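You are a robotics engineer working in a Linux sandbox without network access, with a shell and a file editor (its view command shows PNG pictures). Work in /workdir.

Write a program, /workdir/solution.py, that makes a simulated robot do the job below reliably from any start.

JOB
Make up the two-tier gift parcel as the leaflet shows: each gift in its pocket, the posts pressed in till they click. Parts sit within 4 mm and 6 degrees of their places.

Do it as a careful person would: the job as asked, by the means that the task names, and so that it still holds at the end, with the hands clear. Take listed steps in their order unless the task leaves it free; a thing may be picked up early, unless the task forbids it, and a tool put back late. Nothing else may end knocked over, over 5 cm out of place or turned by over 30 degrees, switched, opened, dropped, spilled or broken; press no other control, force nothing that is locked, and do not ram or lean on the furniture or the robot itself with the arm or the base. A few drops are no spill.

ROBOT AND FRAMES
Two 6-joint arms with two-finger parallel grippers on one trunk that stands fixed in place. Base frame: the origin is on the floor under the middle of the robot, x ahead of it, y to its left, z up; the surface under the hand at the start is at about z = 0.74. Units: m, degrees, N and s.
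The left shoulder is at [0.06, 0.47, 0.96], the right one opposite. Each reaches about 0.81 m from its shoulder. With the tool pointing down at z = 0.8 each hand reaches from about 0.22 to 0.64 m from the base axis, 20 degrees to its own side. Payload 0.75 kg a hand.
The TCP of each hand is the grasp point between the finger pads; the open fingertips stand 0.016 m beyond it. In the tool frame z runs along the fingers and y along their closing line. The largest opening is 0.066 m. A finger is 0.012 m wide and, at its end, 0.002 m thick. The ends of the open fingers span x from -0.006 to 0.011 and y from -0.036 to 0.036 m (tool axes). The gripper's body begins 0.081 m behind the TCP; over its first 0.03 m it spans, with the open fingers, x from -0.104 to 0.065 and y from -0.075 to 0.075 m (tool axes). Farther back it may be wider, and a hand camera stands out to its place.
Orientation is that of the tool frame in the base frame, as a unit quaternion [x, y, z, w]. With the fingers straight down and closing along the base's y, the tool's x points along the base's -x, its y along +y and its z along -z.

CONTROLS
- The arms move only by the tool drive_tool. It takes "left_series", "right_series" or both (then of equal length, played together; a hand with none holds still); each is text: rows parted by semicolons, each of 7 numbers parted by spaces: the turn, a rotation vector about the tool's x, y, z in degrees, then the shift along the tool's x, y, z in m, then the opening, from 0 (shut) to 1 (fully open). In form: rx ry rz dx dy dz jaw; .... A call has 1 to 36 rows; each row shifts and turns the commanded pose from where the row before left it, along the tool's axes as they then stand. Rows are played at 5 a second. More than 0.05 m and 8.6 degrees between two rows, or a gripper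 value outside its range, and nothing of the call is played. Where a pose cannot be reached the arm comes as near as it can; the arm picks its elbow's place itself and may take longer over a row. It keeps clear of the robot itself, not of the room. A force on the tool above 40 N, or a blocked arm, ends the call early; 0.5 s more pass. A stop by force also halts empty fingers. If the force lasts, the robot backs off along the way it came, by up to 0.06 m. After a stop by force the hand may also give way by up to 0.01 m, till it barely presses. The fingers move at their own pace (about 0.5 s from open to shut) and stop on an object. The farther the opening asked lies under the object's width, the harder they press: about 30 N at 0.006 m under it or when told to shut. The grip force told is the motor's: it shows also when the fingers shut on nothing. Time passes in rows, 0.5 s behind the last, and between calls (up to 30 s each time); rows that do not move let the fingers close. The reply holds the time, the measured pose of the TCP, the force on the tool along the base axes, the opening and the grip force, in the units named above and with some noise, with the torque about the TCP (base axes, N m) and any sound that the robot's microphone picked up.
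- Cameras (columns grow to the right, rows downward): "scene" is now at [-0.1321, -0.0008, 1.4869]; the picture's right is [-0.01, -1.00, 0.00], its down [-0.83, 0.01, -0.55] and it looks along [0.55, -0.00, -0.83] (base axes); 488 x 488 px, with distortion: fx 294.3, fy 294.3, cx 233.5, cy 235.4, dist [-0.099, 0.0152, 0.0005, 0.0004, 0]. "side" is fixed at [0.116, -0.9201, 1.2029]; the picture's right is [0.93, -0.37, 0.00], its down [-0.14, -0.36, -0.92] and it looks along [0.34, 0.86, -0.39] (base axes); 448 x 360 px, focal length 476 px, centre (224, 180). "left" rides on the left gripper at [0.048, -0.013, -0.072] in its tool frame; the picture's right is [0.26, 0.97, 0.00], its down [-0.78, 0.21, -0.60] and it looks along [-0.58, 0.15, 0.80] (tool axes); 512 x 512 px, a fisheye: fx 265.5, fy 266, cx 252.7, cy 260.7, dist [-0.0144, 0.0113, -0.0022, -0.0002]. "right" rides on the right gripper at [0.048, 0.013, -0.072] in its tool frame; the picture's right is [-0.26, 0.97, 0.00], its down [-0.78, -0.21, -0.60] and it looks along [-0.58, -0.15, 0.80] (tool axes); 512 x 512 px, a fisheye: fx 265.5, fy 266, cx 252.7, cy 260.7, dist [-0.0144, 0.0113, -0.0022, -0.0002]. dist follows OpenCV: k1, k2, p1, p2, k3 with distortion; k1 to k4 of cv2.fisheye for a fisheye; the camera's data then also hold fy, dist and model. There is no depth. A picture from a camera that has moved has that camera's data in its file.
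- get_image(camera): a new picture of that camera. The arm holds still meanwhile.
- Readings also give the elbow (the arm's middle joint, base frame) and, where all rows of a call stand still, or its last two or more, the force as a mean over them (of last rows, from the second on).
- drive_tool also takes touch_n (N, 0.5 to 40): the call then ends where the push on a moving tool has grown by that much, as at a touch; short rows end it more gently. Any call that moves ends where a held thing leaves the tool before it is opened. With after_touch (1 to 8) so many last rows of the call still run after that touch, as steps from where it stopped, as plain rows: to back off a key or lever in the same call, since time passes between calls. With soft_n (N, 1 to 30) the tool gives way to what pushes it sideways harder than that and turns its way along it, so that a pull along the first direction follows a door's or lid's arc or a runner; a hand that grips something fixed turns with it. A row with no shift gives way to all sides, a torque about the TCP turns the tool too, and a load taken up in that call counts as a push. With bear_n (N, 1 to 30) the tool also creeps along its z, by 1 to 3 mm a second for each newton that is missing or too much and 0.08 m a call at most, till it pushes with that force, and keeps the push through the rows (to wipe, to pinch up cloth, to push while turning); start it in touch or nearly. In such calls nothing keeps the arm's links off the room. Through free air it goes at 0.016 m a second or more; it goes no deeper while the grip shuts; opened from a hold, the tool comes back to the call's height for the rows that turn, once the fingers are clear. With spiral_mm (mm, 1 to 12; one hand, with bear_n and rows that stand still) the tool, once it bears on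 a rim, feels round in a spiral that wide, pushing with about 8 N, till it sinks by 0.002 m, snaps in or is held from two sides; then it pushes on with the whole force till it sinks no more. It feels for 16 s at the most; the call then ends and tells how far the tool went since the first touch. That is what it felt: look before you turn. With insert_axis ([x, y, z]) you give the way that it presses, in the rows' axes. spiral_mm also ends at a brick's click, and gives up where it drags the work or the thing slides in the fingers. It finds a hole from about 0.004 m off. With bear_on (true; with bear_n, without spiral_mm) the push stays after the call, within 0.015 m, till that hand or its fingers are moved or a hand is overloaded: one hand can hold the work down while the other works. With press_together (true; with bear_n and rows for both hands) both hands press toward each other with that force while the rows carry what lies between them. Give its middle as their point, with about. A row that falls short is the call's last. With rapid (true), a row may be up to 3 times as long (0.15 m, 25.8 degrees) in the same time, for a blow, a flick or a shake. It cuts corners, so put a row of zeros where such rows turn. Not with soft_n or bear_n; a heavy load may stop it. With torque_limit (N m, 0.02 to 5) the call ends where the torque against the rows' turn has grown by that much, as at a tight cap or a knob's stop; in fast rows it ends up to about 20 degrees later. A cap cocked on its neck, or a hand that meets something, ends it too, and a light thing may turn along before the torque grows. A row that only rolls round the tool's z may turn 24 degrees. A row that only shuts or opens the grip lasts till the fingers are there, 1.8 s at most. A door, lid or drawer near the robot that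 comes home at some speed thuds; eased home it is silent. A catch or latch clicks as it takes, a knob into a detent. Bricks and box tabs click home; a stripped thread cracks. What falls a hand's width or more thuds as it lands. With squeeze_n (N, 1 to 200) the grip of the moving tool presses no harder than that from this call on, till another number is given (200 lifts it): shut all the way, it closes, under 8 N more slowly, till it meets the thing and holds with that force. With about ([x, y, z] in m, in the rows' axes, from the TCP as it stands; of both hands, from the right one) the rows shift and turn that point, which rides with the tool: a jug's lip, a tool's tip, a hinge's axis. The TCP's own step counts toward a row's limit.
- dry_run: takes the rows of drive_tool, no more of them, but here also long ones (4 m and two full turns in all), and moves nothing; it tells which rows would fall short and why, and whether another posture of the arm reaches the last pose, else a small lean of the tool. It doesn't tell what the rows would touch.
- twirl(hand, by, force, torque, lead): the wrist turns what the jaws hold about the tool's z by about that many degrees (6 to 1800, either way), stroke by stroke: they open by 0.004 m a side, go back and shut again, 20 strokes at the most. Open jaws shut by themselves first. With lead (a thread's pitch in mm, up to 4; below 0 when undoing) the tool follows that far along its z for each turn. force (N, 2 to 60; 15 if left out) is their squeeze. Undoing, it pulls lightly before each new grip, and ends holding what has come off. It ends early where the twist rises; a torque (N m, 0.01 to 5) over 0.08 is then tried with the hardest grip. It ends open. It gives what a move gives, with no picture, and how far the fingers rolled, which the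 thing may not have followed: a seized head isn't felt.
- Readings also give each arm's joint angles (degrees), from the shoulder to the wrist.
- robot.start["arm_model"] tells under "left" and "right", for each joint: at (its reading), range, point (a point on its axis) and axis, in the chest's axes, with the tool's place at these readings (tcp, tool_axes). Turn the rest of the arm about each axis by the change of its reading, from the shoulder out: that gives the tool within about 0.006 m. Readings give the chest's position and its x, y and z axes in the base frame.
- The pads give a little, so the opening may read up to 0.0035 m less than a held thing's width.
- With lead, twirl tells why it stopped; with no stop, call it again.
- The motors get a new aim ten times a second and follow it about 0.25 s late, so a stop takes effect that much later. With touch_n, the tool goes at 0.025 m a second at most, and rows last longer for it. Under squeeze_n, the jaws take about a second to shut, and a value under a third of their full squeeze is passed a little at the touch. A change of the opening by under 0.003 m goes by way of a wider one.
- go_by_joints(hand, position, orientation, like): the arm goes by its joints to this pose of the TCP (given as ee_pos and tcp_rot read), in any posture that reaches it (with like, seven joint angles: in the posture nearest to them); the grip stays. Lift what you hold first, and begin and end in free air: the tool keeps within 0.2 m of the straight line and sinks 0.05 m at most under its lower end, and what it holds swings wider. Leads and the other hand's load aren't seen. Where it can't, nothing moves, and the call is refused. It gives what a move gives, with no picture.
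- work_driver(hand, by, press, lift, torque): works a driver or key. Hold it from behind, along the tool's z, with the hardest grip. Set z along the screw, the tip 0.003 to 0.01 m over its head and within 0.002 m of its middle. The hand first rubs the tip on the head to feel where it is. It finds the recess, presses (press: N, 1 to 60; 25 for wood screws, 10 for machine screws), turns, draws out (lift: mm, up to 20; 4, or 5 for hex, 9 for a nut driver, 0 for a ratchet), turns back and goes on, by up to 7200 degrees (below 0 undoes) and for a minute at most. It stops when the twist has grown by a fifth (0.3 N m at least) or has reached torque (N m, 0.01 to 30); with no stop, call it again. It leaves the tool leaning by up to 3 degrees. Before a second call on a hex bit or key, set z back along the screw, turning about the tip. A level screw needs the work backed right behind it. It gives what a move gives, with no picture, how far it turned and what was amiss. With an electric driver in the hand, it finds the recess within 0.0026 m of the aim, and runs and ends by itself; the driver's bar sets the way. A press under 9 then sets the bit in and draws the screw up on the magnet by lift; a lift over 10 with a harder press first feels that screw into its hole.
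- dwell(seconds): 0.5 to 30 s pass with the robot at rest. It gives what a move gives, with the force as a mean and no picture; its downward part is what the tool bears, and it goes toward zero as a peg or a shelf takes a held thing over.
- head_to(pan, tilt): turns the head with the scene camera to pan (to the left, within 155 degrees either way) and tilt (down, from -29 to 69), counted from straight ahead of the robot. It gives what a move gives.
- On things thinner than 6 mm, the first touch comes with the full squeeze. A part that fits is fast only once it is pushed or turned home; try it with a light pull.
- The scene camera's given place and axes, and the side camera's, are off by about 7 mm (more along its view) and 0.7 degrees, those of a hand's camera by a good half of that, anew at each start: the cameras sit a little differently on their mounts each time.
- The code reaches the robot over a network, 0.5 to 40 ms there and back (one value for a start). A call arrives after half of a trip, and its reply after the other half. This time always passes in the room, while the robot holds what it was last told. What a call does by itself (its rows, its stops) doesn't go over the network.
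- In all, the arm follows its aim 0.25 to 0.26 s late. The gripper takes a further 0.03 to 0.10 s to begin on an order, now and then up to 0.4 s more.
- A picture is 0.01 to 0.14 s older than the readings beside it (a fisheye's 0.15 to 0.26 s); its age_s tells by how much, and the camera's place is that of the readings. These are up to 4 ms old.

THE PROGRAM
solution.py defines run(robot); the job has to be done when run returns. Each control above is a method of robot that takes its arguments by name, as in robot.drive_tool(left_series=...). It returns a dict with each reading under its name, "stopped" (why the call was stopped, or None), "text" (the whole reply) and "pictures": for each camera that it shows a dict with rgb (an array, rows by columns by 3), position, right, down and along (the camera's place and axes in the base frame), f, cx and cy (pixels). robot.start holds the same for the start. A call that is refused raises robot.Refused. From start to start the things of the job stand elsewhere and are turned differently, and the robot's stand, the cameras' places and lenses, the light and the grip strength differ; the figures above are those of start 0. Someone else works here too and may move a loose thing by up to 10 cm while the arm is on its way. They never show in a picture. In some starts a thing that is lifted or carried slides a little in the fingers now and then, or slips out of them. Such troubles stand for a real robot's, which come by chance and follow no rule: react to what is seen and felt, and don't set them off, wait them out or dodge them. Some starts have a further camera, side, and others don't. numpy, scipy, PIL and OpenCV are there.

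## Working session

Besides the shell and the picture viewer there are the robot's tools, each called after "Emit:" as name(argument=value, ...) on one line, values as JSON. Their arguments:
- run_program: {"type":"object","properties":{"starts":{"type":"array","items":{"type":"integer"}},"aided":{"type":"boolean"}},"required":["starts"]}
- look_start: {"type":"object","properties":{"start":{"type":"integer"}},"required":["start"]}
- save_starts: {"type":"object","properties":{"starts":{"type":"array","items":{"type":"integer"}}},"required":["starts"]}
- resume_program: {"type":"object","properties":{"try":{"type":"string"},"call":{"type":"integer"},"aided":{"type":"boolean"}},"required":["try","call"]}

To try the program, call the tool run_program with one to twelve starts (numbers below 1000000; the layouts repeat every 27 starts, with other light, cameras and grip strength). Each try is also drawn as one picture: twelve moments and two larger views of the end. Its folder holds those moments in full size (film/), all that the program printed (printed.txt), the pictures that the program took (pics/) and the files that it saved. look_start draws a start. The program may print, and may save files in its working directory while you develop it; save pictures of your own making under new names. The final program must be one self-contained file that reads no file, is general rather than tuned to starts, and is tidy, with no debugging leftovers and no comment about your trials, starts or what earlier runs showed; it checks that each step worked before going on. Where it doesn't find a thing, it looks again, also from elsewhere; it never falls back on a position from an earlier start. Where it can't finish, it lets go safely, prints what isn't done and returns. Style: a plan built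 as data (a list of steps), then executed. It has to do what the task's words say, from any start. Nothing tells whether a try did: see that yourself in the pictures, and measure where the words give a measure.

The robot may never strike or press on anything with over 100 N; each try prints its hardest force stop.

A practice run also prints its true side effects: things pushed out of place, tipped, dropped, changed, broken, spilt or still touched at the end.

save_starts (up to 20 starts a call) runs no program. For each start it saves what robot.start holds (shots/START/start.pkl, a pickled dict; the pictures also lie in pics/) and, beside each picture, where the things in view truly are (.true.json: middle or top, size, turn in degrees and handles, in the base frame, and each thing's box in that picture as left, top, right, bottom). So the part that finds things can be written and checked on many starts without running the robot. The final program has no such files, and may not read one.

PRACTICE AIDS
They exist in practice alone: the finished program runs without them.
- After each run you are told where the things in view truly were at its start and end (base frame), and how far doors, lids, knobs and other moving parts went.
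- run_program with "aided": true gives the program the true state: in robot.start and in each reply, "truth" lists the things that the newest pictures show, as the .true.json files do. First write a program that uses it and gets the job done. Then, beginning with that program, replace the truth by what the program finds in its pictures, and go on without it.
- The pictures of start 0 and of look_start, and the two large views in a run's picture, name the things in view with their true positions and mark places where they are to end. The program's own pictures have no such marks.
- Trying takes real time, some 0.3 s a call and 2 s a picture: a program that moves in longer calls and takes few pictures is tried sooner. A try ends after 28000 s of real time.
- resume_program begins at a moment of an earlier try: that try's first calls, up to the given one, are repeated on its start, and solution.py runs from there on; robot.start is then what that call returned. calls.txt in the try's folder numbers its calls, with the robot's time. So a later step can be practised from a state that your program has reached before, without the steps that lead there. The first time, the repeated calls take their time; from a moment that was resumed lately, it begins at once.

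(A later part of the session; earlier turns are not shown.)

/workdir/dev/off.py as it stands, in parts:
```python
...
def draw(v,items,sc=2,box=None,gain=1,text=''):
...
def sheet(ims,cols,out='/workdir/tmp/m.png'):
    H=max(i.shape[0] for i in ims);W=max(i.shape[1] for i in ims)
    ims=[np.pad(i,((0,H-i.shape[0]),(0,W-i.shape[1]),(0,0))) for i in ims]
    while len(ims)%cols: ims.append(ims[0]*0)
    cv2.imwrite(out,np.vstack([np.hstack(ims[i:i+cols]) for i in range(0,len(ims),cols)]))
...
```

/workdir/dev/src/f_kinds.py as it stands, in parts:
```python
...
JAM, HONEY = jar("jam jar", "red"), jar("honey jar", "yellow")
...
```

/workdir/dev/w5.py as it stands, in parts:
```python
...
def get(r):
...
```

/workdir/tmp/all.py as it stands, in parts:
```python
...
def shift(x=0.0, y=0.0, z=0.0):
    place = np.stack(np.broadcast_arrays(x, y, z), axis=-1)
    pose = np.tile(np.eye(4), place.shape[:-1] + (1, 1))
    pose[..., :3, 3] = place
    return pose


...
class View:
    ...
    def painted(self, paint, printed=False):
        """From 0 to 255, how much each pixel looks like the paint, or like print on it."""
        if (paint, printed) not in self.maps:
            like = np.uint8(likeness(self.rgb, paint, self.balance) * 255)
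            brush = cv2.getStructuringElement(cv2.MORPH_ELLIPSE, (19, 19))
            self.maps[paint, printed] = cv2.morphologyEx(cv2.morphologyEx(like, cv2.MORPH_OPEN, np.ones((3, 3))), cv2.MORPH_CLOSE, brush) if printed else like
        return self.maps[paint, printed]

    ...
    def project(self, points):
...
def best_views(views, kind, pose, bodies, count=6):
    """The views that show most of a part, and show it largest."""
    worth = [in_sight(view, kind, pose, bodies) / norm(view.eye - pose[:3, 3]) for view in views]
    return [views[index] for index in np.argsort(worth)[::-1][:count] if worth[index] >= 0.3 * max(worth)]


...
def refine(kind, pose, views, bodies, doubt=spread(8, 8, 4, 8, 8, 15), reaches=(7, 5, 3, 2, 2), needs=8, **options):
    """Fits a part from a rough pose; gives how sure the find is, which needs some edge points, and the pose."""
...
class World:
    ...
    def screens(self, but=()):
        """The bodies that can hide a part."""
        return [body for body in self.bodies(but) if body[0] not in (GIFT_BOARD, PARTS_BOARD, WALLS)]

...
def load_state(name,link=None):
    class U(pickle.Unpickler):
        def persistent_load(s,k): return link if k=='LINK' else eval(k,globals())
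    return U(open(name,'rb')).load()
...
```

Emit:
run_program(starts=[109,110,111,112,113,114,116,117])

```text
start 109: the program ran to its end; ended at 1406 s after 803 calls; force stops 0; side effects: none; picture: runs/039_start109/film.png
truly, at the start (base frame, m): large rattan tray middle [0.42, -0.095, 0.756], turned 88.0 degrees; tea carton middle [0.455, 0.093, 0.786], turned 18.0 degrees; coffee carton middle [0.661, 0.307, 0.783], turned 156.0 degrees; date carton middle [0.632, 0.01, 0.778], turned -21.0 degrees; small jam jar middle [0.35, 0.331, 0.776], turned -32.0 degrees; small honey jar middle [0.513, 0.426, 0.768], turned 55.0 degrees; small jam jar middle [0.513, 0.182, 0.776], turned 116.0 degrees; small honey jar middle [0.689, 0.197, 0.768], turned -95.0 degrees; small rattan tray middle [0.387, -0.4, 0.764], turned -90.0 degrees; sweet carton middle [0.392, 0.399, 0.767], turned 34.0 degrees; sweet carton middle [0.7, 0.365, 0.767], turned -177.0 degrees; sweet carton middle [0.658, 0.077, 0.767], turned -14.0 degrees; sweet carton middle [0.336, 0.162, 0.775], turned -46.0 degrees; sweet carton middle [0.335, 0.094, 0.775], turned -87.0 degrees; greeting sign middle [0.507, -0.495, 0.771], turned -90.0 degrees; rattan arch middle [0.602, -0.4, 0.8], turned -90.0 degrees
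truly, at the end (base frame, m): large rattan tray middle [0.387, -0.075, 0.756], turned -89.0 degrees; tea carton middle [0.421, -0.007, 0.784], turned -89.0 degrees; coffee carton middle [0.421, -0.074, 0.784], turned 90.0 degrees; date carton middle [0.421, -0.139, 0.784], turned -89.0 degrees; small jam jar middle [0.339, 0.015, 0.774], turned -70.0 degrees; small honey jar middle [0.339, -0.047, 0.774], turned 50.0 degrees; small jam jar middle [0.34, -0.106, 0.774], turned 97.0 degrees; small honey jar middle [0.34, -0.167, 0.774], turned -125.0 degrees; small rattan tray middle [0.423, -0.075, 0.86], turned -89.0 degrees; sweet carton middle [0.433, 0.0, 0.877], turned 1.0 degrees; sweet carton middle [0.435, -0.038, 0.877], turned 92.0 degrees; sweet carton middle [0.435, -0.076, 0.877], turned -89.0 degrees; sweet carton middle [0.436, -0.114, 0.877], turned 1.0 degrees; sweet carton middle [0.437, -0.151, 0.877], turned 1.0 degrees; greeting sign middle [0.391, -0.075, 0.873], turned 91.0 degrees; rattan arch middle [0.427, -0.075, 0.902], turned -89.0 degrees

start 110: the program ran to its end; ended at 2225 s after 1356 calls; force stops 0; side effects: none; picture: runs/039_start110/film.png
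truly, at the start (base frame, m): large rattan tray middle [0.488, -0.112, 0.756], turned -161.0 degrees; tea carton middle [0.421, 0.089, 0.786], turned -76.0 degrees; coffee carton middle [0.367, 0.426, 0.778], turned 1.0 degrees; date carton middle [0.359, 0.183, 0.786], turned -144.0 degrees; small jam jar middle [0.442, 0.181, 0.776], turned -74.0 degrees; small honey jar middle [0.567, 0.394, 0.762], turned 7.0 degrees; small jam jar middle [0.492, 0.381, 0.768], turned 53.0 degrees; small honey jar middle [0.601, 0.085, 0.776], turned -88.0 degrees; small rattan tray middle [0.394, -0.455, 0.764], turned 88.0 degrees; sweet carton middle [0.511, 0.193, 0.775], turned -33.0 degrees; sweet carton middle [0.428, 0.306, 0.775], turned -48.0 degrees; sweet carton middle [0.485, 0.255, 0.775], turned -79.0 degrees; sweet carton middle [0.583, 0.155, 0.775], turned -74.0 degrees; sweet carton middle [0.675, 0.063, 0.767], turned -123.0 degrees; greeting sign middle [0.507, -0.495, 0.771], turned -90.0 degrees; rattan arch middle [0.602, -0.4, 0.8], turned -90.0 degrees
truly, at the end (base frame, m): large rattan tray middle [0.382, -0.066, 0.756], turned -89.0 degrees; tea carton middle [0.417, 0.0, 0.784], turned -89.0 degrees; coffee carton middle [0.417, -0.066, 0.784], turned 91.0 degrees; date carton middle [0.418, -0.132, 0.784], turned 91.0 degrees; small jam jar middle [0.335, -0.096, 0.774], turned -81.0 degrees; small honey jar middle [0.334, -0.036, 0.774], turned -55.0 degrees; small jam jar middle [0.334, 0.024, 0.774], turned 117.0 degrees; small honey jar middle [0.334, -0.157, 0.774], turned -139.0 degrees; small rattan tray middle [0.418, -0.066, 0.86], turned -90.0 degrees; sweet carton middle [0.43, -0.143, 0.877], turned -90.0 degrees; sweet carton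 middle [0.431, -0.029, 0.877], turned -180.0 degrees; sweet carton middle [0.431, -0.067, 0.877], turned 0.0 degrees; sweet carton middle [0.431, -0.105, 0.877], turned -180.0 degrees; sweet carton middle [0.43, 0.009, 0.877], turned -180.0 degrees; greeting sign middle [0.388, -0.066, 0.873], turned 91.0 degrees; rattan arch middle [0.414, -0.065, 0.902], turned -90.0 degrees

start 111: the program ran to its end; ended at 1248 s after 757 calls; force stops 0; side effects: none; picture: runs/039_start111/film.png
truly, at the start (base frame, m): large rattan tray middle [0.479, 0.063, 0.756], turned 83.0 degrees; tea carton middle [0.585, 0.467, 0.786], turned 31.0 degrees; coffee carton middle [0.631, 0.381, 0.786], turned -102.0 degrees; date carton middle [0.603, 0.303, 0.786], turned 40.0 degrees; small jam jar middle [0.477, 0.378, 0.776], turned 121.0 degrees; small honey jar middle [0.509, 0.253, 0.776], turned 170.0 degrees; small jam jar middle [0.414, 0.56, 0.768], turned 89.0 degrees; small honey jar middle [0.626, 0.182, 0.768], turned -6.0 degrees; small rattan tray middle [0.367, -0.306, 0.764], turned 103.0 degrees; sweet carton middle [0.33, 0.581, 0.767], turned -168.0 degrees; sweet carton middle [0.299, 0.503, 0.767], turned 80.0 degrees; sweet carton middle [0.702, 0.485, 0.767], turned -143.0 degrees; sweet carton middle [0.33, 0.057, 0.767], turned 94.0 degrees; sweet carton middle [0.631, 0.053, 0.767], turned -54.0 degrees; greeting sign middle [0.502, -0.343, 0.771], turned -90.0 degrees; rattan arch middle [0.597, -0.248, 0.8], turned -90.0 degrees
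truly, at the end (base frame, m): large rattan tray middle [0.383, 0.044, 0.756], turned 90.0 degrees; tea carton middle [0.347, -0.022, 0.784], turned -90.0 degrees; coffee carton middle [0.348, 0.044, 0.784], turned -90.0 degrees; date carton middle [0.348, 0.11, 0.784], turned -90.0 degrees; small jam jar middle [0.432, -0.047, 0.774], turned -73.0 degrees; small honey jar middle [0.432, 0.012, 0.774], turned 119.0 degrees; small jam jar middle [0.432, 0.074, 0.774], turned 42.0 degrees; small honey jar middle [0.431, 0.133, 0.774], turned -135.0 degrees; small rattan tray middle [0.349, 0.043, 0.86], turned 90.0 degrees; sweet carton middle [0.336, -0.034, 0.877], turned 180.0 degrees; sweet carton middle [0.338, 0.081, 0.877], turned 0.0 degrees; sweet carton middle [0.338, 0.043, 0.877], turned 91.0 degrees; sweet carton middle [0.338, 0.004, 0.877], turned 90.0 degrees; sweet carton middle [0.338, 0.118, 0.877], turned -90.0 degrees; greeting sign middle [0.378, 0.044, 0.873], turned -90.0 degrees; rattan arch middle [0.35, 0.044, 0.902], turned -90.0 degrees

start 112: the program ran to its end; ended at 1285 s after 783 calls; force stops 0; side effects: none; picture: runs/039_start112/film.png
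truly, at the start (base frame, m): large rattan tray middle [0.431, -0.053, 0.756], turned -89.0 degrees; tea carton middle [0.507, 0.32, 0.786], turned -3.0 degrees; coffee carton middle [0.646, 0.241, 0.778], turned -117.0 degrees; date carton middle [0.479, 0.166, 0.786], turned 9.0 degrees; small jam jar middle [0.37, 0.334, 0.776], turned 119.0 degrees; small honey jar middle [0.596, -0.074, 0.768], turned -47.0 degrees; small jam jar middle [0.384, 0.256, 0.776], turned 34.0 degrees; small honey jar middle [0.396, 0.468, 0.768], turned 105.0 degrees; small rattan tray middle [0.337, -0.35, 0.764], turned -90.0 degrees; sweet carton middle [0.518, 0.262, 0.775], turned 143.0 degrees; sweet carton middle [0.505, 0.43, 0.754], turned 169.0 degrees; sweet carton middle [0.415, 0.128, 0.775], turned 98.0 degrees; sweet carton middle [0.267, -0.084, 0.767], turned -17.0 degrees; sweet carton middle [0.471, 0.215, 0.775], turned 87.0 degrees; greeting sign middle [0.457, -0.445, 0.771], turned -90.0 degrees; rattan arch middle [0.552, -0.35, 0.8], turned -90.0 degrees
truly, at the end (base frame, m): large rattan tray middle [0.333, -0.046, 0.756], turned -90.0 degrees; tea carton middle [0.367, 0.02, 0.784], turned -90.0 degrees; coffee carton middle [0.368, -0.045, 0.784], turned 90.0 degrees; date carton middle [0.367, -0.111, 0.784], turned -90.0 degrees; small jam jar middle [0.284, -0.077, 0.774], turned 102.0 degrees; small honey jar middle [0.284, -0.017, 0.774], turned -130.0 degrees; small jam jar middle [0.285, 0.044, 0.774], turned 5.0 degrees; small honey jar middle [0.285, -0.135, 0.774], turned -23.0 degrees; small rattan tray middle [0.369, -0.045, 0.86], turned -90.0 degrees; sweet carton middle [0.381, -0.122, 0.877], turned -180.0 degrees; sweet carton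 middle [0.382, -0.006, 0.877], turned -90.0 degrees; sweet carton middle [0.382, -0.046, 0.877], turned 0.0 degrees; sweet carton middle [0.38, -0.083, 0.877], turned 0.0 degrees; sweet carton middle [0.381, 0.032, 0.877], turned 1.0 degrees; greeting sign middle [0.339, -0.044, 0.873], turned -90.0 degrees; rattan arch middle [0.369, -0.046, 0.902], turned -90.0 degrees

start 113: the program ran to its end; ended at 1558 s after 914 calls; force stops 0; side effects: none; picture: runs/039_start113/film.png
truly, at the start (base frame, m): large rattan tray middle [0.52, 0.016, 0.756], turned -95.0 degrees; tea carton middle [0.412, 0.274, 0.786], turned -178.0 degrees; coffee carton middle [0.345, 0.493, 0.778], turned -10.0 degrees; date carton middle [0.578, 0.208, 0.786], turned -135.0 degrees; small jam jar middle [0.446, 0.338, 0.776], turned 41.0 degrees; small honey jar middle [0.353, -0.001, 0.768], turned 1.0 degrees; small jam jar middle [0.664, 0.274, 0.772], turned -85.0 degrees; small honey jar middle [0.53, 0.321, 0.776], turned -23.0 degrees; small rattan tray middle [0.358, -0.385, 0.764], turned 94.0 degrees; sweet carton middle [0.36, 0.16, 0.767], turned -94.0 degrees; sweet carton middle [0.755, 0.412, 0.767], turned -154.0 degrees; sweet carton middle [0.411, 0.513, 0.767], turned -88.0 degrees; sweet carton middle [0.509, 0.214, 0.775], turned 34.0 degrees; sweet carton middle [0.472, 0.497, 0.767], turned 120.0 degrees; greeting sign middle [0.512, -0.394, 0.771], turned -93.0 degrees; rattan arch middle [0.611, -0.304, 0.8], turned -93.0 degrees
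truly, at the end (base frame, m): large rattan tray middle [0.388, -0.004, 0.756], turned -90.0 degrees; tea carton middle [0.421, 0.063, 0.784], turned 90.0 degrees; coffee carton middle [0.424, -0.005, 0.784], turned 90.0 degrees; date carton middle [0.424, -0.071, 0.784], turned 90.0 degrees; small jam jar middle [0.34, -0.036, 0.774], turned 8.0 degrees; small honey jar middle [0.339, 0.025, 0.774], turned 24.0 degrees; small jam jar middle [0.339, 0.085, 0.774], turned -115.0 degrees; small honey jar middle [0.339, -0.096, 0.774], turned 150.0 degrees; small rattan tray middle [0.424, -0.004, 0.86], turned -90.0 degrees; sweet carton middle [0.436, 0.072, 0.877], turned -90.0 degrees; sweet carton middle [0.437, 0.033, 0.877], turned 90.0 degrees; sweet carton middle [0.437, -0.004, 0.877], turned -179.0 degrees; sweet carton middle [0.436, -0.042, 0.877], turned 0.0 degrees; sweet carton middle [0.437, -0.081, 0.877], turned -179.0 degrees; greeting sign middle [0.394, -0.003, 0.873], turned -90.0 degrees; rattan arch middle [0.42, -0.004, 0.902], turned -90.0 degrees

start 114: the program ran to its end; ended at 1467 s after 853 calls; force stops 0; side effects: none; picture: runs/039_start114/film.png
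truly, at the start (base frame, m): large rattan tray middle [0.479, -0.071, 0.756], turned 4.0 degrees; tea carton middle [0.45, 0.427, 0.778], turned 112.0 degrees; coffee carton middle [0.361, 0.382, 0.786], turned -80.0 degrees; date carton middle [0.508, 0.081, 0.778], turned -170.0 degrees; small jam jar middle [0.28, 0.337, 0.776], turned -76.0 degrees; small honey jar middle [0.527, 0.478, 0.768], turned 89.0 degrees; small jam jar middle [0.431, 0.348, 0.776], turned 134.0 degrees; small honey jar middle [0.604, 0.453, 0.768], turned -76.0 degrees; small rattan tray middle [0.359, -0.337, 0.764], turned -76.0 degrees; sweet carton middle [0.273, 0.085, 0.767], turned -158.0 degrees; sweet carton middle [0.371, 0.108, 0.767], turned -106.0 degrees; sweet carton middle [0.651, 0.22, 0.767], turned -114.0 degrees; sweet carton middle [0.517, 0.332, 0.775], turned -120.0 degrees; sweet carton middle [0.571, 0.07, 0.767], turned -169.0 degrees; greeting sign middle [0.472, -0.445, 0.771], turned -89.0 degrees; rattan arch middle [0.565, -0.348, 0.8], turned -89.0 degrees
truly, at the end (base frame, m): large rattan tray middle [0.332, -0.018, 0.756], turned -90.0 degrees; tea carton middle [0.366, 0.049, 0.784], turned 90.0 degrees; coffee carton middle [0.367, -0.018, 0.784], turned -90.0 degrees; date carton middle [0.367, -0.085, 0.784], turned -90.0 degrees; small jam jar middle [0.283, 0.073, 0.774], turned -83.0 degrees; small honey jar middle [0.283, -0.107, 0.774], turned 54.0 degrees; small jam jar middle [0.284, -0.048, 0.774], turned 101.0 degrees; small honey jar middle [0.284, 0.012, 0.774], turned -124.0 degrees; small rattan tray middle [0.367, -0.017, 0.86], turned -90.0 degrees; sweet carton middle [0.38, 0.059, 0.877], turned -180.0 degrees; sweet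 carton middle [0.38, -0.055, 0.877], turned -180.0 degrees; sweet carton middle [0.379, -0.018, 0.877], turned -180.0 degrees; sweet carton middle [0.38, 0.021, 0.877], turned 179.0 degrees; sweet carton middle [0.38, -0.092, 0.877], turned 180.0 degrees; greeting sign middle [0.337, -0.016, 0.873], turned -90.0 degrees; rattan arch middle [0.368, -0.016, 0.902], turned -90.0 degrees

start 116: the program ran to its end; ended at 958 s after 454 calls; force stops 0; side effects: none; picture: runs/039_start116/film.png
truly, at the start (base frame, m): large rattan tray middle [0.482, -0.095, 0.756], turned -90.0 degrees; tea carton middle [0.506, 0.423, 0.778], turned -78.0 degrees; coffee carton middle [0.602, 0.415, 0.778], turned -69.0 degrees; date carton middle [0.597, 0.227, 0.786], turned 71.0 degrees; small jam jar middle [0.35, 0.18, 0.776], turned 79.0 degrees; small honey jar middle [0.516, 0.154, 0.776], turned 84.0 degrees; small jam jar middle [0.696, 0.156, 0.768], turned 92.0 degrees; small honey jar middle [0.536, 0.218, 0.776], turned 90.0 degrees; small rattan tray middle [0.419, -0.422, 0.764], turned -85.0 degrees; sweet carton middle [0.451, 0.277, 0.775], turned -27.0 degrees; sweet carton middle [0.691, 0.307, 0.767], turned -114.0 degrees; sweet carton middle [0.376, 0.308, 0.775], turned -53.0 degrees; sweet carton middle [0.342, -0.072, 0.767], turned 175.0 degrees; sweet carton middle [0.619, 0.016, 0.767], turned 176.0 degrees; greeting sign middle [0.5, -0.497, 0.771], turned -87.0 degrees; rattan arch middle [0.59, -0.397, 0.8], turned -87.0 degrees
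truly, at the end (base frame, m): large rattan tray middle [0.382, -0.094, 0.756], turned -91.0 degrees; tea carton middle [0.426, -0.035, 0.793], turned -95.0 degrees; coffee carton middle [0.416, -0.101, 0.79], turned -91.0 degrees; date carton middle [0.417, -0.164, 0.786], turned 89.0 degrees; small jam jar middle [0.335, -0.124, 0.774], turned 101.0 degrees; small honey jar middle [0.333, -0.185, 0.774], turned -19.0 degrees; small jam jar middle [0.696, 0.156, 0.768], turned 92.0 degrees; small honey jar middle [0.544, 0.215, 0.776], turned 93.0 degrees; small rattan tray middle [0.419, -0.422, 0.764], turned -85.0 degrees; sweet carton middle [0.451, 0.277, 0.775], turned -27.0 degrees; sweet carton middle [0.691, 0.307, 0.767], turned -114.0 degrees; sweet carton middle [0.376, 0.308, 0.775], turned -53.0 degrees; sweet carton middle [0.417, 0.13, 0.775], turned -135.0 degrees; sweet carton middle [0.619, 0.016, 0.767], turned 176.0 degrees; greeting sign middle [0.5, -0.497, 0.771], turned -87.0 degrees; rattan arch middle [0.59, -0.397, 0.8], turned -87.0 degrees

start 117: the program ran to its end; ended at 1344 s after 822 calls; force stops 0; side effects: none; picture: runs/039_start117/film.png
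truly, at the start (base frame, m): large rattan tray middle [0.482, -0.095, 0.756], turned -90.0 degrees; tea carton middle [0.703, 0.205, 0.778], turned 165.0 degrees; coffee carton middle [0.331, 0.017, 0.778], turned -6.0 degrees; date carton middle [0.552, 0.417, 0.778], turned 94.0 degrees; small jam jar middle [0.464, 0.446, 0.768], turned 134.0 degrees; small honey jar middle [0.426, 0.299, 0.776], turned -97.0 degrees; small jam jar middle [0.604, 0.082, 0.776], turned -29.0 degrees; small honey jar middle [0.622, -0.011, 0.768], turned -106.0 degrees; small rattan tray middle [0.383, -0.393, 0.764], turned -91.0 degrees; sweet carton middle [0.668, 0.377, 0.754], turned 56.0 degrees; sweet carton middle [0.592, 0.192, 0.775], turned 129.0 degrees; sweet carton middle [0.366, 0.22, 0.775], turned 142.0 degrees; sweet carton middle [0.331, 0.081, 0.775], turned -50.0 degrees; sweet carton middle [0.614, 0.265, 0.775], turned 66.0 degrees; greeting sign middle [0.502, -0.49, 0.771], turned -91.0 degrees; rattan arch middle [0.598, -0.397, 0.8], turned -91.0 degrees
truly, at the end (base frame, m): large rattan tray middle [0.387, -0.073, 0.756], turned -90.0 degrees; tea carton middle [0.421, -0.007, 0.784], turned 91.0 degrees; coffee carton middle [0.423, -0.074, 0.784], turned 90.0 degrees; date carton middle [0.423, -0.139, 0.784], turned -90.0 degrees; small jam jar middle [0.34, -0.105, 0.774], turned 115.0 degrees; small honey jar middle [0.34, -0.165, 0.774], turned 42.0 degrees; small jam jar middle [0.34, 0.016, 0.774], turned -40.0 degrees; small honey jar middle [0.338, -0.045, 0.774], turned 164.0 degrees; small rattan tray middle [0.423, -0.074, 0.86], turned -90.0 degrees; sweet carton middle [0.435, 0.002, 0.877], turned 89.0 degrees; sweet carton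 middle [0.436, -0.113, 0.877], turned 90.0 degrees; sweet carton middle [0.436, -0.075, 0.877], turned 0.0 degrees; sweet carton middle [0.436, -0.036, 0.877], turned 0.0 degrees; sweet carton middle [0.435, -0.151, 0.877], turned -1.0 degrees; greeting sign middle [0.392, -0.073, 0.873], turned -90.0 degrees; rattan arch middle [0.424, -0.074, 0.902], turned -90.0 degrees
```

```bash
cd /workdir/dev; python3 q.py 039
```

```text
## 039_start109 18 rms 1.07 (sign 0.53 l4) (coffee 0.52 l11) |82SITElar:R[6,6] |82-tea:L[0,0] |82SITElar:R[6,6] |124dat:L[54,54] 0.3 |153cof:L[20,30] pppp0.1 |194tea:L[12,12] 0.3 |227hon:L[41,42] <at grasp [1.7 -0.9 4.3 -0.2 -0.5 -0. ] F 2.9> 0.6 |253jam:L[17,18] 0.6 |276hon:L[6,6] 1.1 |301jam:L[8,6] 1.2 |325pos:R[18,18] * -0.4 |361pos:R[12,12] 
   <in hand 1 0.14 [-0.5 0.6 0.1 -0.2 -0.2 0. ] w 12.5 #54> 1.4 * + |397pos:R[0,0] * 1.3 |429pos:R[0,0] * 0.5 |470sma:R[0,0] 
   <refit small tray 1 0.12 [7.5 -16.1 1.5 -0.1 0. 6.6] loose #93> 
  !! Could not set the small tray on the posts: the small tray has moved.
 
   <refit large tray 6 0.00 [-0.1 -0.2 -1. -0. 0. -0. ] #94> 
  !! contents [np.True_, np.True_, np.True_, np.True_, np.True_, np.True_, np.True_, np.True_, np.True_, np.True_, np.True_]
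 
   <refit small tray 2 0.02 [0.6 -0. 0.1 0.1 -0. -0. ] #96> 
  !! contents []
 
   <refit large tray 4 0.16 [0.2 0.3 0.1 -0. 0. -0. ] #125> |522sma:R[0,0] 
   <refit large tray 2 0.00 [0.1 -0.5 -0.1 -0. -0. 0. ] #141> 1.6 |553blu:R[30,30] -0.0 |583pin:L[42,42] 
   <refit pink sweet 1 0.78 [-1.6 -0.1 -4.2 -0.2 1.2 1. ] looseloose #151> 0.3 |619ora:L[42,42] 0.7 |651pin:L[24,24] 0.8 |680blu:L[12,12] 0.3 |711sig:R[0,0] 
   <in hand 1 0.12 [0.6 -0.1 0. -0. -0. -0.1] w 1.7 #173> 1.8 |749arc:R[0,0] p1.0 
   <sits arch 1 0.67 [6. 0.9 -0. -0.2 5. -0.1] loose #188> CP 803 end t 1405.7 cpu 138 22:37:35
## 039_start110 18 rms 0.90 (honey 0.44 l90) 
  !! Could not find the parts: a blue sweet carton is not found.
 
  !! Could not find the parts: a blue sweet carton is not found.
 (blue 0.30 l3) |151SITElar:R[0,0] |151-tea:L[6,6] |151SITElar:R[0,0] |193dat:L[42,42] 1.0 |223cof:L[30,30] 0.1 |259tea:L[12,12] -0.4 |284hon:L[36,36] 1.0 |309jam:L[18,18] 0.2 |335hon:L[31,60] 0.9 |371jam:L[0,0] 1.0 |403pos:R[18,18] * pp-0.2 |446pos:R[12,12] 
   <refit large tray 3 0.00 [-0.3 -0.1 -0.1 -0. -0. 0. ] #135> 
  !! contents [np.True_, np.True_, np.True_, np.True_, np.True_, np.True_, np.True_]
 1.1 * + |482pos:R[6,6] * 1.4 |520pos:R[0,0] * 0.1 |562sma:R[0,0] 
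   <refit large tray 3 0.17 [0.1 -0.4 -0.2 0. -0. 0.2] #175> -0.0 |600blu:L[0,0] |600blu:R[48,48] 0.3 |645pin:L[42,42] 0.8 |672ora:L[30,30] 1.3 |700pin:L[24,24] 0.2 |728blu:L[55,54] 
   <in hand 3 0.12 [0. -0.3 0.6 0. 0.1 0.1] w 27.0 267 367 [0.2 -0.1 -0.2] [-0.2 -0.2 0.1] [-0.2 0.1 -0.5] #205> ppppp23.4 
   <in hand 3 0.15 [-0.1 -0.1 0.4 0. 0.2 0.1] w 27.0 268 370 [0.4 0. -0.2] [-0.2 -0.1 0.3] [-0.1 -0. -0.3] #212> ppppp22.6 
   <in hand 3 0.14 [0. -0.1 0.3 0.1 -0.2 0.2] w 27.0 269 379 [0.2 0.4 0.2] [-0.4 -0.5 0. ] [-0. -0. -0.4] #219> ppppp22.2 
   <in hand 3 0.14 [-0.3 0.4 0.5 0.1 0.1 -0. ] w 27.0 264 384 [0.4 0.2 -0.2] [-0.1 -0.4 0.2] [-0.1 0. -0.3] #226> ppppp22.1 
   <in hand 3 0.13 [0. 0.8 0.1 0.1 -0. -0. ] w 27.0 268 384 [0.3 0.1 -0. ] [-0.2 -0.2 -0. ] [-0.1 0. -0.2] #233> ppppp22.4 
  !! Could not put the sweets in the small tray: the blue sweet carton does not go in.
 |974blu:L[54,54] ppppp24.8 
   <in hand 3 0.15 [-0.6 0.2 0.9 0. 0.1 -0.1] w 26.9 264 364 [0.3 0.2 -0.1] [-0.1 -0.1 0.3] [-0.1 -0.1 -0.1] #254> ppppp23.2 
   <in hand 3 0.14 [-0. 0.5 0.5 0.1 0.2 0.1] w 26.9 269 363 [0.3 0.2 -0. ] [-0.3 -0.3 0.1] [-0. -0.1 -0.1] #261> ppppp21.6 
   <in hand 3 0.12 [-0.3 0.3 -0.1 0.1 -0.1 0.1] w 26.9 261 358 [0. 0.1 0.1] [-0.1 -0. 0.1] [-0. -0.1 -0.1] #268> ppppp22.6 
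   <in hand 3 0.14 [-0.2 -0.1 0.3 -0. -0. -0. ] w 26.9 266 363 [0.2 0.1 -0.1] [-0.1 -0. 0.3] [-0.1 -0. -0.2] #275> ppppp23.2 
  !! Could not put the sweets in the small tray: the blue sweet carton does not go in.
 
   <refit blue sweet 6 0.48 [-0.8 -1. 0.1 25.4 37.6 -2.6] looseloose #288> |1210blu:L[57,12] |1210blu:L[42,48] 1.2 |1261sig:R[0,1] 
   <in hand 1 0.10 [-1.4 0.3 -0.2 -0.1 0.2 0.2] w 1.9 #303> 1.8 |1297arc:R[6,6] 1.3 
   <sits arch 1 0.44 [-8.4 -1.1 14.5 -5.4 -5.4 0.3] loose #318> 
   <refit small tray 4 0.19 [-0.5 -0.1 -0.5 -0. 0. -0. ] #319> 
   <refit small tray 4 0.16 [-0.2 -0.2 -0.4 -0. 0. 0. ] #322> CP 1356 end t 2224.8 cpu 194 22:49:04
## 039_start111 18 rms 0.89 |70SITElar:L[0,0] |70-pin:L[0,0] |70SITElar:L[0,0] |109tea:L[0,0] -0.2 |138cof:L[0,0] 
   <in hand 1 0.11 [-0.4 0.9 0.4 0.2 0.3 0.2] w 32.4 #16> 0.4 |176dat:L[0,0] -0.6 |203jam:L[18,18] 1.0 |238hon:L[6,6] 1.9 |265jam:L[1,0] 1.3 |292hon:L[20,18] 1.0 |318pos:R[35,36] * 0.9 |357pos:R[30,30] * 2.5 |394pos:R[0,0] * 0.6 |433pos:R[0,0] * 1.6 
   <refit large tray 4 0.17 [0. -0. 0.8 0. 0.1 -0.2] #85> |480sma:R[12,12] 0.9 |511blu:L[7,6] -0.1 |545pin:L[0,0] -0.1 |572ora:L[24,24] 0.4 |600pin:L[1,0] 1.2 |629blu:L[42,42] 1.0 |654sig:R[12,12] 1.7 |685arc:R[12,12] ppppp7.6 p5.9 CP 757 end t 1247.8 cpu 105 22:35:46
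## 039_start112 18 rms 1.02 (pink 0.64 l91) (jam 0.52 l5) |70SITElar:R[0,0] |70-pin:L[12,12] |70SITElar:R[0,0] |112-ora:L[6,6] |133dat:L[30,30] 0.6 |160cof:L[24,24] |160cof:L[12,12] 0.4 |211tea:L[0,0] -0.4 |241hon:L[23,24] 2.0 |266jam:L[3,6] 
  !! SHIFTED
 |268jam:L[6,6] 1.0 |296hon:R[29,30] 1.7 |323jam:L[7,6] 0.6 |352pos:R[18,18] 0.9 * + |392pos:R[12,12] * -0.8 |426pos:R[0,0] * p0.5 |465pos:R[0,0] * 0.8 
   <refit large tray 4 0.00 [-0.6 -0.1 0.3 -0.1 0. -0. ] #82> |507sma:R[0,0] 
   <refit large tray 2 0.00 [0.2 -0.4 0.4 -0.1 0. -0. ] #98> 
  !! contents [np.True_, np.True_, np.True_, np.True_, np.True_, np.True_, np.True_, np.True_]
 1.6 |544blu:L[36,36] p1.8 |577pin:L[31,30] 0.2 |604ora:L[18,18] 1.5 |630pin:L[43,48] 1.5 |669blu:L[0,0] 0.4 |701sig:R[2,0] 1.7 |733arc:R[1,0] 1.0 CP 783 end t 1284.6 cpu 113 22:35:37
## 039_start113 18 rms 1.02 (sign 0.83 l5) (jam 0.46 l14) 
  !! Could not find the parts: a jam jar is not found.
 
   <refit orange sweet 1 0.73 [0. 0.5 -0.7 1.5 -1.7 -4.3] looseloose #27> 
  !! Could not find the parts: a jam jar is not found.
 |144SITElar:L[24,24] |144-hon:L[0,0] |144SITElar:L[24,24] |144-blu:L[0,0] |144SITElar:L[24,24] |204dat:L[24,24] -0.0 |230cof:L[6,6] -0.5 |254tea:L[0,0] -0.5 |284hon:L[12,12] 0.3 |320jam:L[5,6] 0.5 |353hon:L[0,0] -0.0 |380jam:L[16,30] <at grasp [-1.9 1.8 -5.3 0.3 0.4 0.1] F 1.0> 0.9 |415pos:R[36,36] * p1.3 |451pos:R[30,30] * 1.4 |489pos:R[6,6] * 0.5 |527pos:R[6,6] * 1.5 |576sma:R[12,12] 
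   <refit large tray 2 0.00 [-0.1 -0.2 -1.8 -0.1 -0.2 0. ] #174> 
  !! contents [np.True_, np.True_, np.True_, np.True_]
 ppppp10.3 
   <in hand 1 0.69 [-0.9 1.3 0. -0.4 -4.6 0.3] w 48.4 loose #179> 
   <refit large tray 2 0.00 [0. -0.2 -1.9 -0.1 -0.2 0. ] #181> 
  !! contents [np.True_, np.True_, np.True_, np.True_, np.True_]
 1.3 |650blu:L[30,30] -1.2 |682pin:L[24,24] 
   <refit pink sweet 1 0.00 [0.1 0. 1.2 -0. -0. -0. ] #191> 
  !! Could not put the sweets in the small tray: the pink sweet carton has moved.
 |714pin:L[24,24] 0.4 |741ora:L[12,12] 0.8 |769pin:L[36,36] 0.3 |794blu:L[0,0] -0.2 |827sig:R[6,6] 2.3 |860arc:R[18,18] 0.7 
   <sits arch 1 0.60 [-8.6 -0.6 6.3 -3.2 -5.1 -0.1] loose #238> CP 914 end t 1558.3 cpu 154 22:39:13
## 039_start114 18 rms 0.89 (jam 0.41 l4) |70SITElar:R[0,0] |70-dat:L[6,6] 
   <in hand 1 0.73 [0.3 0.2 6.1 -0.1 -1.3 0.3] w 32.3 loose #6> |70SITElar:R[0,0] |70-blu:L[0,0] |70SITElar:R[0,0] |70-blu:L[30,30] |70SITElar:R[0,0] |70-pin:L[0,0] |70SITElar:R[0,0] |171dat:L[18,18] -0.1 |205cof:L[0,0] 
   <in hand 1 0.12 [0.1 0.2 0.1 0.1 -0.1 0.1] w 32.2 #25> 0.7 |241tea:L[0,0] -0.2 |268hon:L[18,18] 0.7 |297jam:L[7,6] 
   <in hand 1 0.17 [0.4 0.1 0.2 -0.1 0.2 0. ] w 42.2 #42> 0.7 |324hon:L[6,6] 
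  !! Could not put the jars in the front row: stopped in row 8 (left hand): the held thing left the tool; the commanded pose is now the measured one.
 |363hon:L[6,6] 4.1 |388jam:L[6,6] 1.1 |420pos:R[24,24] <at grasp [-2.3 3.5 -3.6 0.5 0.7 0.3] F 3.4> * -0.9 |453pos:R[24,24] <at grasp [-2. 4.1 -2.7 0.4 0.6 0.1] F 3.2> * -0.0 |489pos:R[0,0] <at grasp [-3. 3.9 -3.1 0.3 0.6 -0. ] F 2.7> 2.7 * + |521pos:R[0,0] 
   <refit post 1 0.10 [-1.2 4.7 -0. 0.1 0.2 -0. ] #117> 
  !! Could not press the posts in till they click: the post has moved.
 
   <refit sign 3 0.56 [-2.7 6.4 -3. -0.1 -2.4 1.7] looseloose #133> |554pos:R[0,0] <at grasp [-1. 4. -2.1 0.5 0.7 -0. ] F 2.3> * 0.7 
   <refit large tray 4 0.17 [-0.6 0.1 0.2 -0.1 -0. -0. ] #155> |602sma:R[0,0] <at grasp [-1.6 4.3 -1.3 0.7 0.4 -0. ] F 3.3> 
   <refit large tray 2 0.00 [-0. -0.3 0.1 -0. -0. 0. ] #171> 
  !! contents [np.True_, np.True_, np.True_, np.True_, np.True_]
 2.6 |639blu:L[30,30] 2.7 |667pin:L[18,18] 0.7 |691ora:L[18,18] 0.5 |715pin:L[0,0] 0.5 |740blu:L[0,0] 0.2 |769sig:R[2,0] <at grasp [-1.7 4.5 -2.4 0. 0.3 0.2] F 2.7> 1.2 |803arc:R[0,0] 0.5 CP 853 end t 1467.2 cpu 159 22:39:05
## 039_start116 18 rms 0.91 |70SITElar:R[0,0] |70-pin:L[11,12] <at grasp [-1.6 2.4 -5.1 0.6 0.3 -0.4] F 2.2> |70SITElar:R[0,0] |111dat:L[42,42] <at grasp [-0.9 0.8 -3.9 0.4 0.3 -0.1] F 1.6> 1.2 |136cof:L[24,24] -0.2 |165tea:L[6,6] 
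   <in hand 1 0.79 [0. 0. 5.7 0.4 -0.1 -0. ] w 32.4 loose #20> -0.4 |191hon:L[36,36] 2.1 |216jam:L[18,18] 3.7 |242hon:L[6,6] 
   <in hand 1 0.12 [-0.1 -0.1 -0.1 0. 0.1 -0. ] w 39.0 #32> 
   <refit large tray 3 0.04 [-0.1 -0.9 -0.8 -0.1 0. 0. ] #34> 
  !! contents [np.True_, np.False_, np.False_, np.False_, np.True_]
 
  !! Could not put the jars in the front row: the large tray has moved.
 
   <in hand 1 0.07 [0. -0.1 0. 0. 0.1 -0. ] w 39.0 #36> 
   <refit large tray 4 0.53 [-2.7 -26.4 -0.5 -0. 0. 0.2] loose #37> 
   <sits tea 2 0.72 [8.5 -8.1 9.2 18.5 12.8 -3.4] loose #47> 
   <sits coffee 3 0.26 [-2.7 -8.9 6.5 14.9 -3.9 0.7] loose #60> 
   <refit honey jar 4 0.64 [0.2 0.6 -25.7 1.9 2.3 -2. ] loose #67> 
  !! Could not find the parts: a tea carton is not found.
 
   <sits coffee 4 0.11 [-0.6 -1.4 -0.1 -0. -0.3 -0.1] #94> 
  !! Could not find the parts: a tea carton is not found.
 
   <sits coffee 3 0.65 [-0.7 -5.9 6.9 18.7 -0.9 0.6] loose #127> (tea 0.56 l23) 
  !! Could not find the parts: a coffee carton is not found.
 
  !! Could not find the parts: a coffee carton is not found.
 
  !! Could not find the parts: a coffee carton is not found.
 CP 454 end t 958.5 cpu 163 22:31:49
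## 039_start117 18 rms 0.96 (blue 0.66 l91) |70SITElar:R[0,0] |70-cof:L[6,6] |70SITElar:R[0,0] |70-pin:L[1,0] |70SITElar:R[0,0] |133dat:L[48,48] 0.8 |161cof:L[24,24] -0.0 |188tea:L[35,36] 0.3 |214hon:L[34,36] 1.3 |243jam:L[18,18] 0.5 |276hon:R[43,42] <at grasp [0.7 2.2 3.5 0.5 -0.4 0.3] F 2.2> 3.4 |307jam:L[24,24] 0.9 |338pos:R[19,18] * -0.3 |375pos:R[12,12] * pppp0.0 |417pos:R[0,0] * 1.0 |455pos:R[1,0] * 0.8 
   <refit large tray 4 0.16 [-0.3 0.5 0.4 -0. 0.1 -0.2] #78> |504sma:R[0,0] 
   <refit large tray 2 0.00 [0.2 -0.4 -0.1 -0. 0. 0. ] #94> 
  !! contents [np.True_, np.True_, np.True_, np.True_, np.True_, np.True_, np.True_]
 0.5 |539blu:L[18,18] |539blu:R[48,48] pp0.2 |605pin:L[42,42] 0.8 |633ora:L[30,30] 1.6 |656pin:L[24,24] -0.1 |688blu:L[29,30] |688blu:L[42,48] 1.4 |737sig:R[3,0] p1.8 |773arc:R[0,0] 1.9 CP 822 end t 1343.8 cpu 114 22:36:36
```

```bash
cd /workdir; for s in 109 113 112; do echo == $s; sed -n '/FILL arch/,/sits arch/p' runs/039_start$s/out.txt | grep -v shot | tail -6 | cut -c1-150; done; echo; sed -n '/FILL arch/,/sits arch/p' runs/039_start111/out.txt | grep -v -E "shot" | cut -c1-130 | awk 'NR<9 || /peck|LAND|hand|refit|sits/'; echo; sed -n '/CP 242/,/Could/p' runs/039_start116/out.txt | cut -c1-150; grep -E "find jam|Could" runs/039_start113/out.txt | head -14; cat dev/s.py
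```

```text
== 109
   land h-6.1 [-0.7  0.7] [ 0.5 -0.4 -0.2] F [-1.0, -0.8, 1.3] [-0.3 -0.1]
   land h-12.3 [-1.6  0.1] [0.2 0.1 0.2] F [-8.1, -6.6, -1.2] [-0.5 -0.3]
   land h-12.8 [-0.8  1. ] [ 0.1 -0.1 -0. ] F [-0.6, -0.9, 3.2] [-0.4  0. ]
   land h-13.6 [-0.   1.7] [ 0.5 -0.1 -0. ] F [-2.1, -2.2, 5.1] [-0.  -0.2]
  LANDED arch short 1.0 [ 0.5  1.4  1.   0.5 -0.1  0.2]
  sits arch 1 0.67 [ 6.   0.9 -0.  -0.2  5.  -0.1] loose
== 113
   land h-11.2 [-0.4  0.8] [ 0.6 -0.3  0.2] F [-1.8, -1.7, 0.9] [-0.1 -0.8]
   land h-13.9 [-0.3  0.8] [ 0.5 -0.2  0.3] F [-8.0, -8.7, 0.6] [ 0. -1.]
   land h-13.9 [-0.1  0.6] [ 0.3 -0.2  0.2] F [-6.8, -7.9, 3.8] [ 0.2 -0.7]
   land h-13.9 [-0.   0.6] [ 0.3 -0.2  0.2] F [-2.3, -3.1, 6.2] [ 0.5 -0.7]
  LANDED arch short 0.7 [-0.3  0.1  0.7  0.3 -0.2  0.2]
  sits arch 1 0.60 [-8.6 -0.6  6.3 -3.2 -5.1 -0.1] loose
== 112
   land h-9.5 [-1.2 -0.2] [ 0.2 -0.  -0.1] F [0.9, 1.3, 2.2] [-0.2 -0.3]
   land h-11.4 [-1.  -0.2] [ 0.2 -0.  -0.1] F [0.2, 1.1, 2.6] [ 0.1 -0.7]
   land h-13.6 [-1.1 -0.8] [ 0.   0.1 -0. ] F [-5.5, -8.9, 2.4] [ 0.3 -0.8]
   land h-13.6 [-1.  -0.8] [ 0.   0.1 -0. ] F [-4.2, -5.1, 4.9] [ 0.6 -0.8]
  LANDED arch short 1.0 [-0.7 -0.9  1.   0.   0.1 -0. ]
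  sits arch 1 0.63 [-0.6  0.3 -0.2 -0.1 -0.2 -0. ] 

 FILL arch right cost 3.4 w13 (602 -248 l1 y90) tilt 12 (353 46 l0 y90) tilt 12 
  refit arch 1 0.48 [-0.7 -0.3  0.9 -0.3  0.6 -0.9]  
  at grasp [-0.4 -1.1  0.3 -0.2 -0.1  0.1] F 3.6
  closed 11.9 of 13.0 [ 0.1 -1.   0.   0.  -0.1  0.1]
  in hand 1 0.20 [-0.1  0.3  0.3  0.  -0.1  0.1] w 11.8 
  refit small tray 1 0.00 [ 1.8  0.   0.3 -0.  -0.   0. ]  unsettled
  refit small tray 3 0.45 [ 0.7  0.3  0.2  0.  -0.   0.1]  unsettled
  in hand 3 0.66 [-0.5  1.7 -0.3 -0.  -0.2 -0.1] w 11.8  62 103 [-0.3 -0.4  0. ] [0.9 0.6 0.2] [-1.1 -0.9 -1.7]
  peck h-0.9 [0.3 1.4] 0.2
  peck h-4.0 [0.4 1.8] 0.1
  peck h-4.2 [1.1 2.3] 0.2
  peck h-5.7 [1.2 2.5] 0.1
  peck h-6.5 [1.  2.5] -0.1
  LANDED arch short 7.6 [ 0.8  1.5  7.6  0.8 -0.4 -0. ]
  in hand 1 0.21 [-0.2 -0.7 -0.4 -0.   0.3 -0.5] w 11.8 
  refit small tray 1 0.00 [ 0.  0.  0. -0.  0. -0.]  unsettled
  refit small tray 3 0.40 [ 1.1 -0.7  0.7 -0.  -0.   0. ]  unsettled
  in hand 3 0.64 [-0.7 -0.4 -0.3  0.   2.3  0.3] w 11.8  63 89 [ 0.5 -0.1  0.4] [ 2.  1. -0.] [-1.5 -0.1 -1.5]
  peck h-8.4 [-0.3 -0.1] -0.1
  LANDED arch short 5.9 [ 1.2  2.9  5.8 -1.6  0.7 -0.1]
  sits arch 1 0.46 [-0.9 -0.6 -0.1 -0.5  0.3 -0.8] 

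== CP 242 honey jar t 434.0 cpu 69 22:24:35
 FILL honey jar left cost 3.6 w44 (534 219 l1 y-8) tilt 6 (337 -36 l0 y0) tilt 6 
  refit honey jar 1 0.32 [-0.7  1.   0.6 -0.5  0.5 -0. ]  
     shot 31
  at grasp [ 0.5 -0.4  0.   0.1 -0.  -0.1] F 2.6
  closed 42.3 of 44.0 [ 0.2 -0.5 -0.7 -0.1 -0.1  0.1]
  in hand 1 0.12 [-0.1 -0.1 -0.1  0.   0.1 -0. ] w 39.0 
     shot 32
  refit large tray 1 0.00 [ 0.7  0.3 -0.3  0.   0.  -0.1]  
     shot 33
  refit large tray 3 0.04 [-0.1 -0.9 -0.8 -0.1  0.   0. ]  
     shot 34
     shot 35
  contents [np.True_, np.False_, np.False_, np.False_, np.True_]
Could not put the jars in the front row: the large tray has moved.
  find jam jar 0.28 [657.1 283.2 771.7] lean 14 
  find jam jar 0.21 [439.7 344.8 775.3] lean 1 
  find jam jar 0.08 [ 517.  -386.9  776.6] lean 49 
  find jam jar 0.08 [ 516.7 -386.7  771.9] lean 101 
  find jam jar 0.46 [657.6 282.8 771.6] lean 14 +
  find jam jar 0.34 [441.6 345.4 775.3] lean 7 
  find jam jar 0.06 [ 518.8 -386.8  772.7] lean 104 
  find jam jar 0.04 [ 516.  -377.9  781.5] lean 33 
  find jam jar 0.04 [ 483.3 -389.1  827.9] lean 172 
  find jam jar 0.03 [ 493.  -404.5  774.1] lean 102 
  find jam jar 0.15 [449.2 347.9 780.3] lean 40 
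  find jam jar 0.06 [ 517.4 -386.7  771.7] lean 101 
  find jam jar 0.04 [640.  281.7 830.2] lean 172 
  find jam jar 0.04 [ 483.5 -389.2  827.6] lean 171 
# usage: s.py RUN shot.. [z=scale] [c=cols] [crop=px]
from off import *
run=glob.glob('/workdir/runs/%s*'%sys.argv[1])[0]; o=dict(a.split('=') for a in sys.argv[2:] if '=' in a); ims=[]
for n in [a for a in sys.argv[2:] if '=' not in a]:
    v,text,items,scr=load_state('%s/shots/%03d.pkl'%(run,int(n))); box=None
    if 'crop' in o:
        c=int(o['crop']); u=v.project(carry(items[0][1],[0,0,float(o.get('dz',0))*1e-3])); u=np.clip(u,c,512-c); box=(u[0]-c,u[1]-c,u[0]+c,u[1]+c)
    ims.append(draw(v,[(*it,c) for it,c in zip(items,[(255,0,255),(255,255,0),(0,0,255),(0,255,255)]) ][::-1] if o.get('raw')is None else [],float(o.get('z',1)),box,float(o.get('g',1)),n+' '+text))
sheet(ims,int(o.get('c',3)))
```

```bash
cd /workdir/dev; cat > w6.py <<'E'
from w5 import *
W,V,T=get('/workdir/runs/039_start113')
X=shift(.444,.340,.776); ims=[]
for v in best_views(V,JAM,X,W.screens()):
    u=np.clip(v.project(X[:3,3]),60,450).astype(int); box=(u[0]-60,u[1]-60,u[0]+60,u[1]+60)
    w=copy.copy(v); w.rgb=np.dstack([v.painted('red'),v.painted('cream'),v.painted('red')]); r=refine(JAM,X,[v],W.screens())
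    ims+=[draw(v,[(JAM,X)],1.8,box,1.2,'%.2f %s'%(r[0],((r[1]-X)[:3,3]*1e3).round())),draw(w,[(JAM,X)],1.8,box)]
for n in (32,34):
    v,text,items,scr=load_state('/workdir/runs/039_start116/shots/%03d.pkl'%n); ims.append(draw(v,[],.42))
sheet(ims,7)
E
python3 w6.py; grep -E "calibrated" ../runs/039_start113/out.txt;  grep -E "find .*\+" ../runs/039_start113/out.txt | grep -v post | head -14 | cut -c1-70
```

```text
  calibrated 18 rms 1.02 [-0.8  0.2 -0.1  3.8  1.1  2.8] [-0.3  0.4 -0.2  3.   0.8 -1.1]
  find tea carton 0.88 [406.4 280.8 784.4] lean 0 +
  find sign 0.83 [ 513.6 -387.4  770.2] lean 5 +
  find pink sweet carton 0.75 [747.6 421.1 766.6] lean 1 +
  find date carton 0.73 [573.2 216.  784.3] lean 0 +
  find pink sweet carton 0.67 [504.2 221.1 773. ] lean 0 +
  find blue sweet carton 0.63 [355.4 166.1 765.6] lean 0 +
  find orange sweet carton 0.60 [404.9 520.5 764.5] lean 1 +
  find coffee carton 0.58 [336.7 499.3 777.4] lean 1 +
  find honey jar 0.52 [350.5   5.3 765.9] lean 1 +
  find honey jar 0.50 [524.4 328.5 775.3] lean 1 +
  find blue sweet carton 0.60 [464.7 504.1 766.2] lean 1 +
  find arch 0.47 [ 611.7 -294.8  844. ] lean 1 +
  find jam jar 0.46 [657.6 282.8 771.6] lean 14 +
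  find jam jar 0.53 [440.2 345.  774.9] lean 1 +
```

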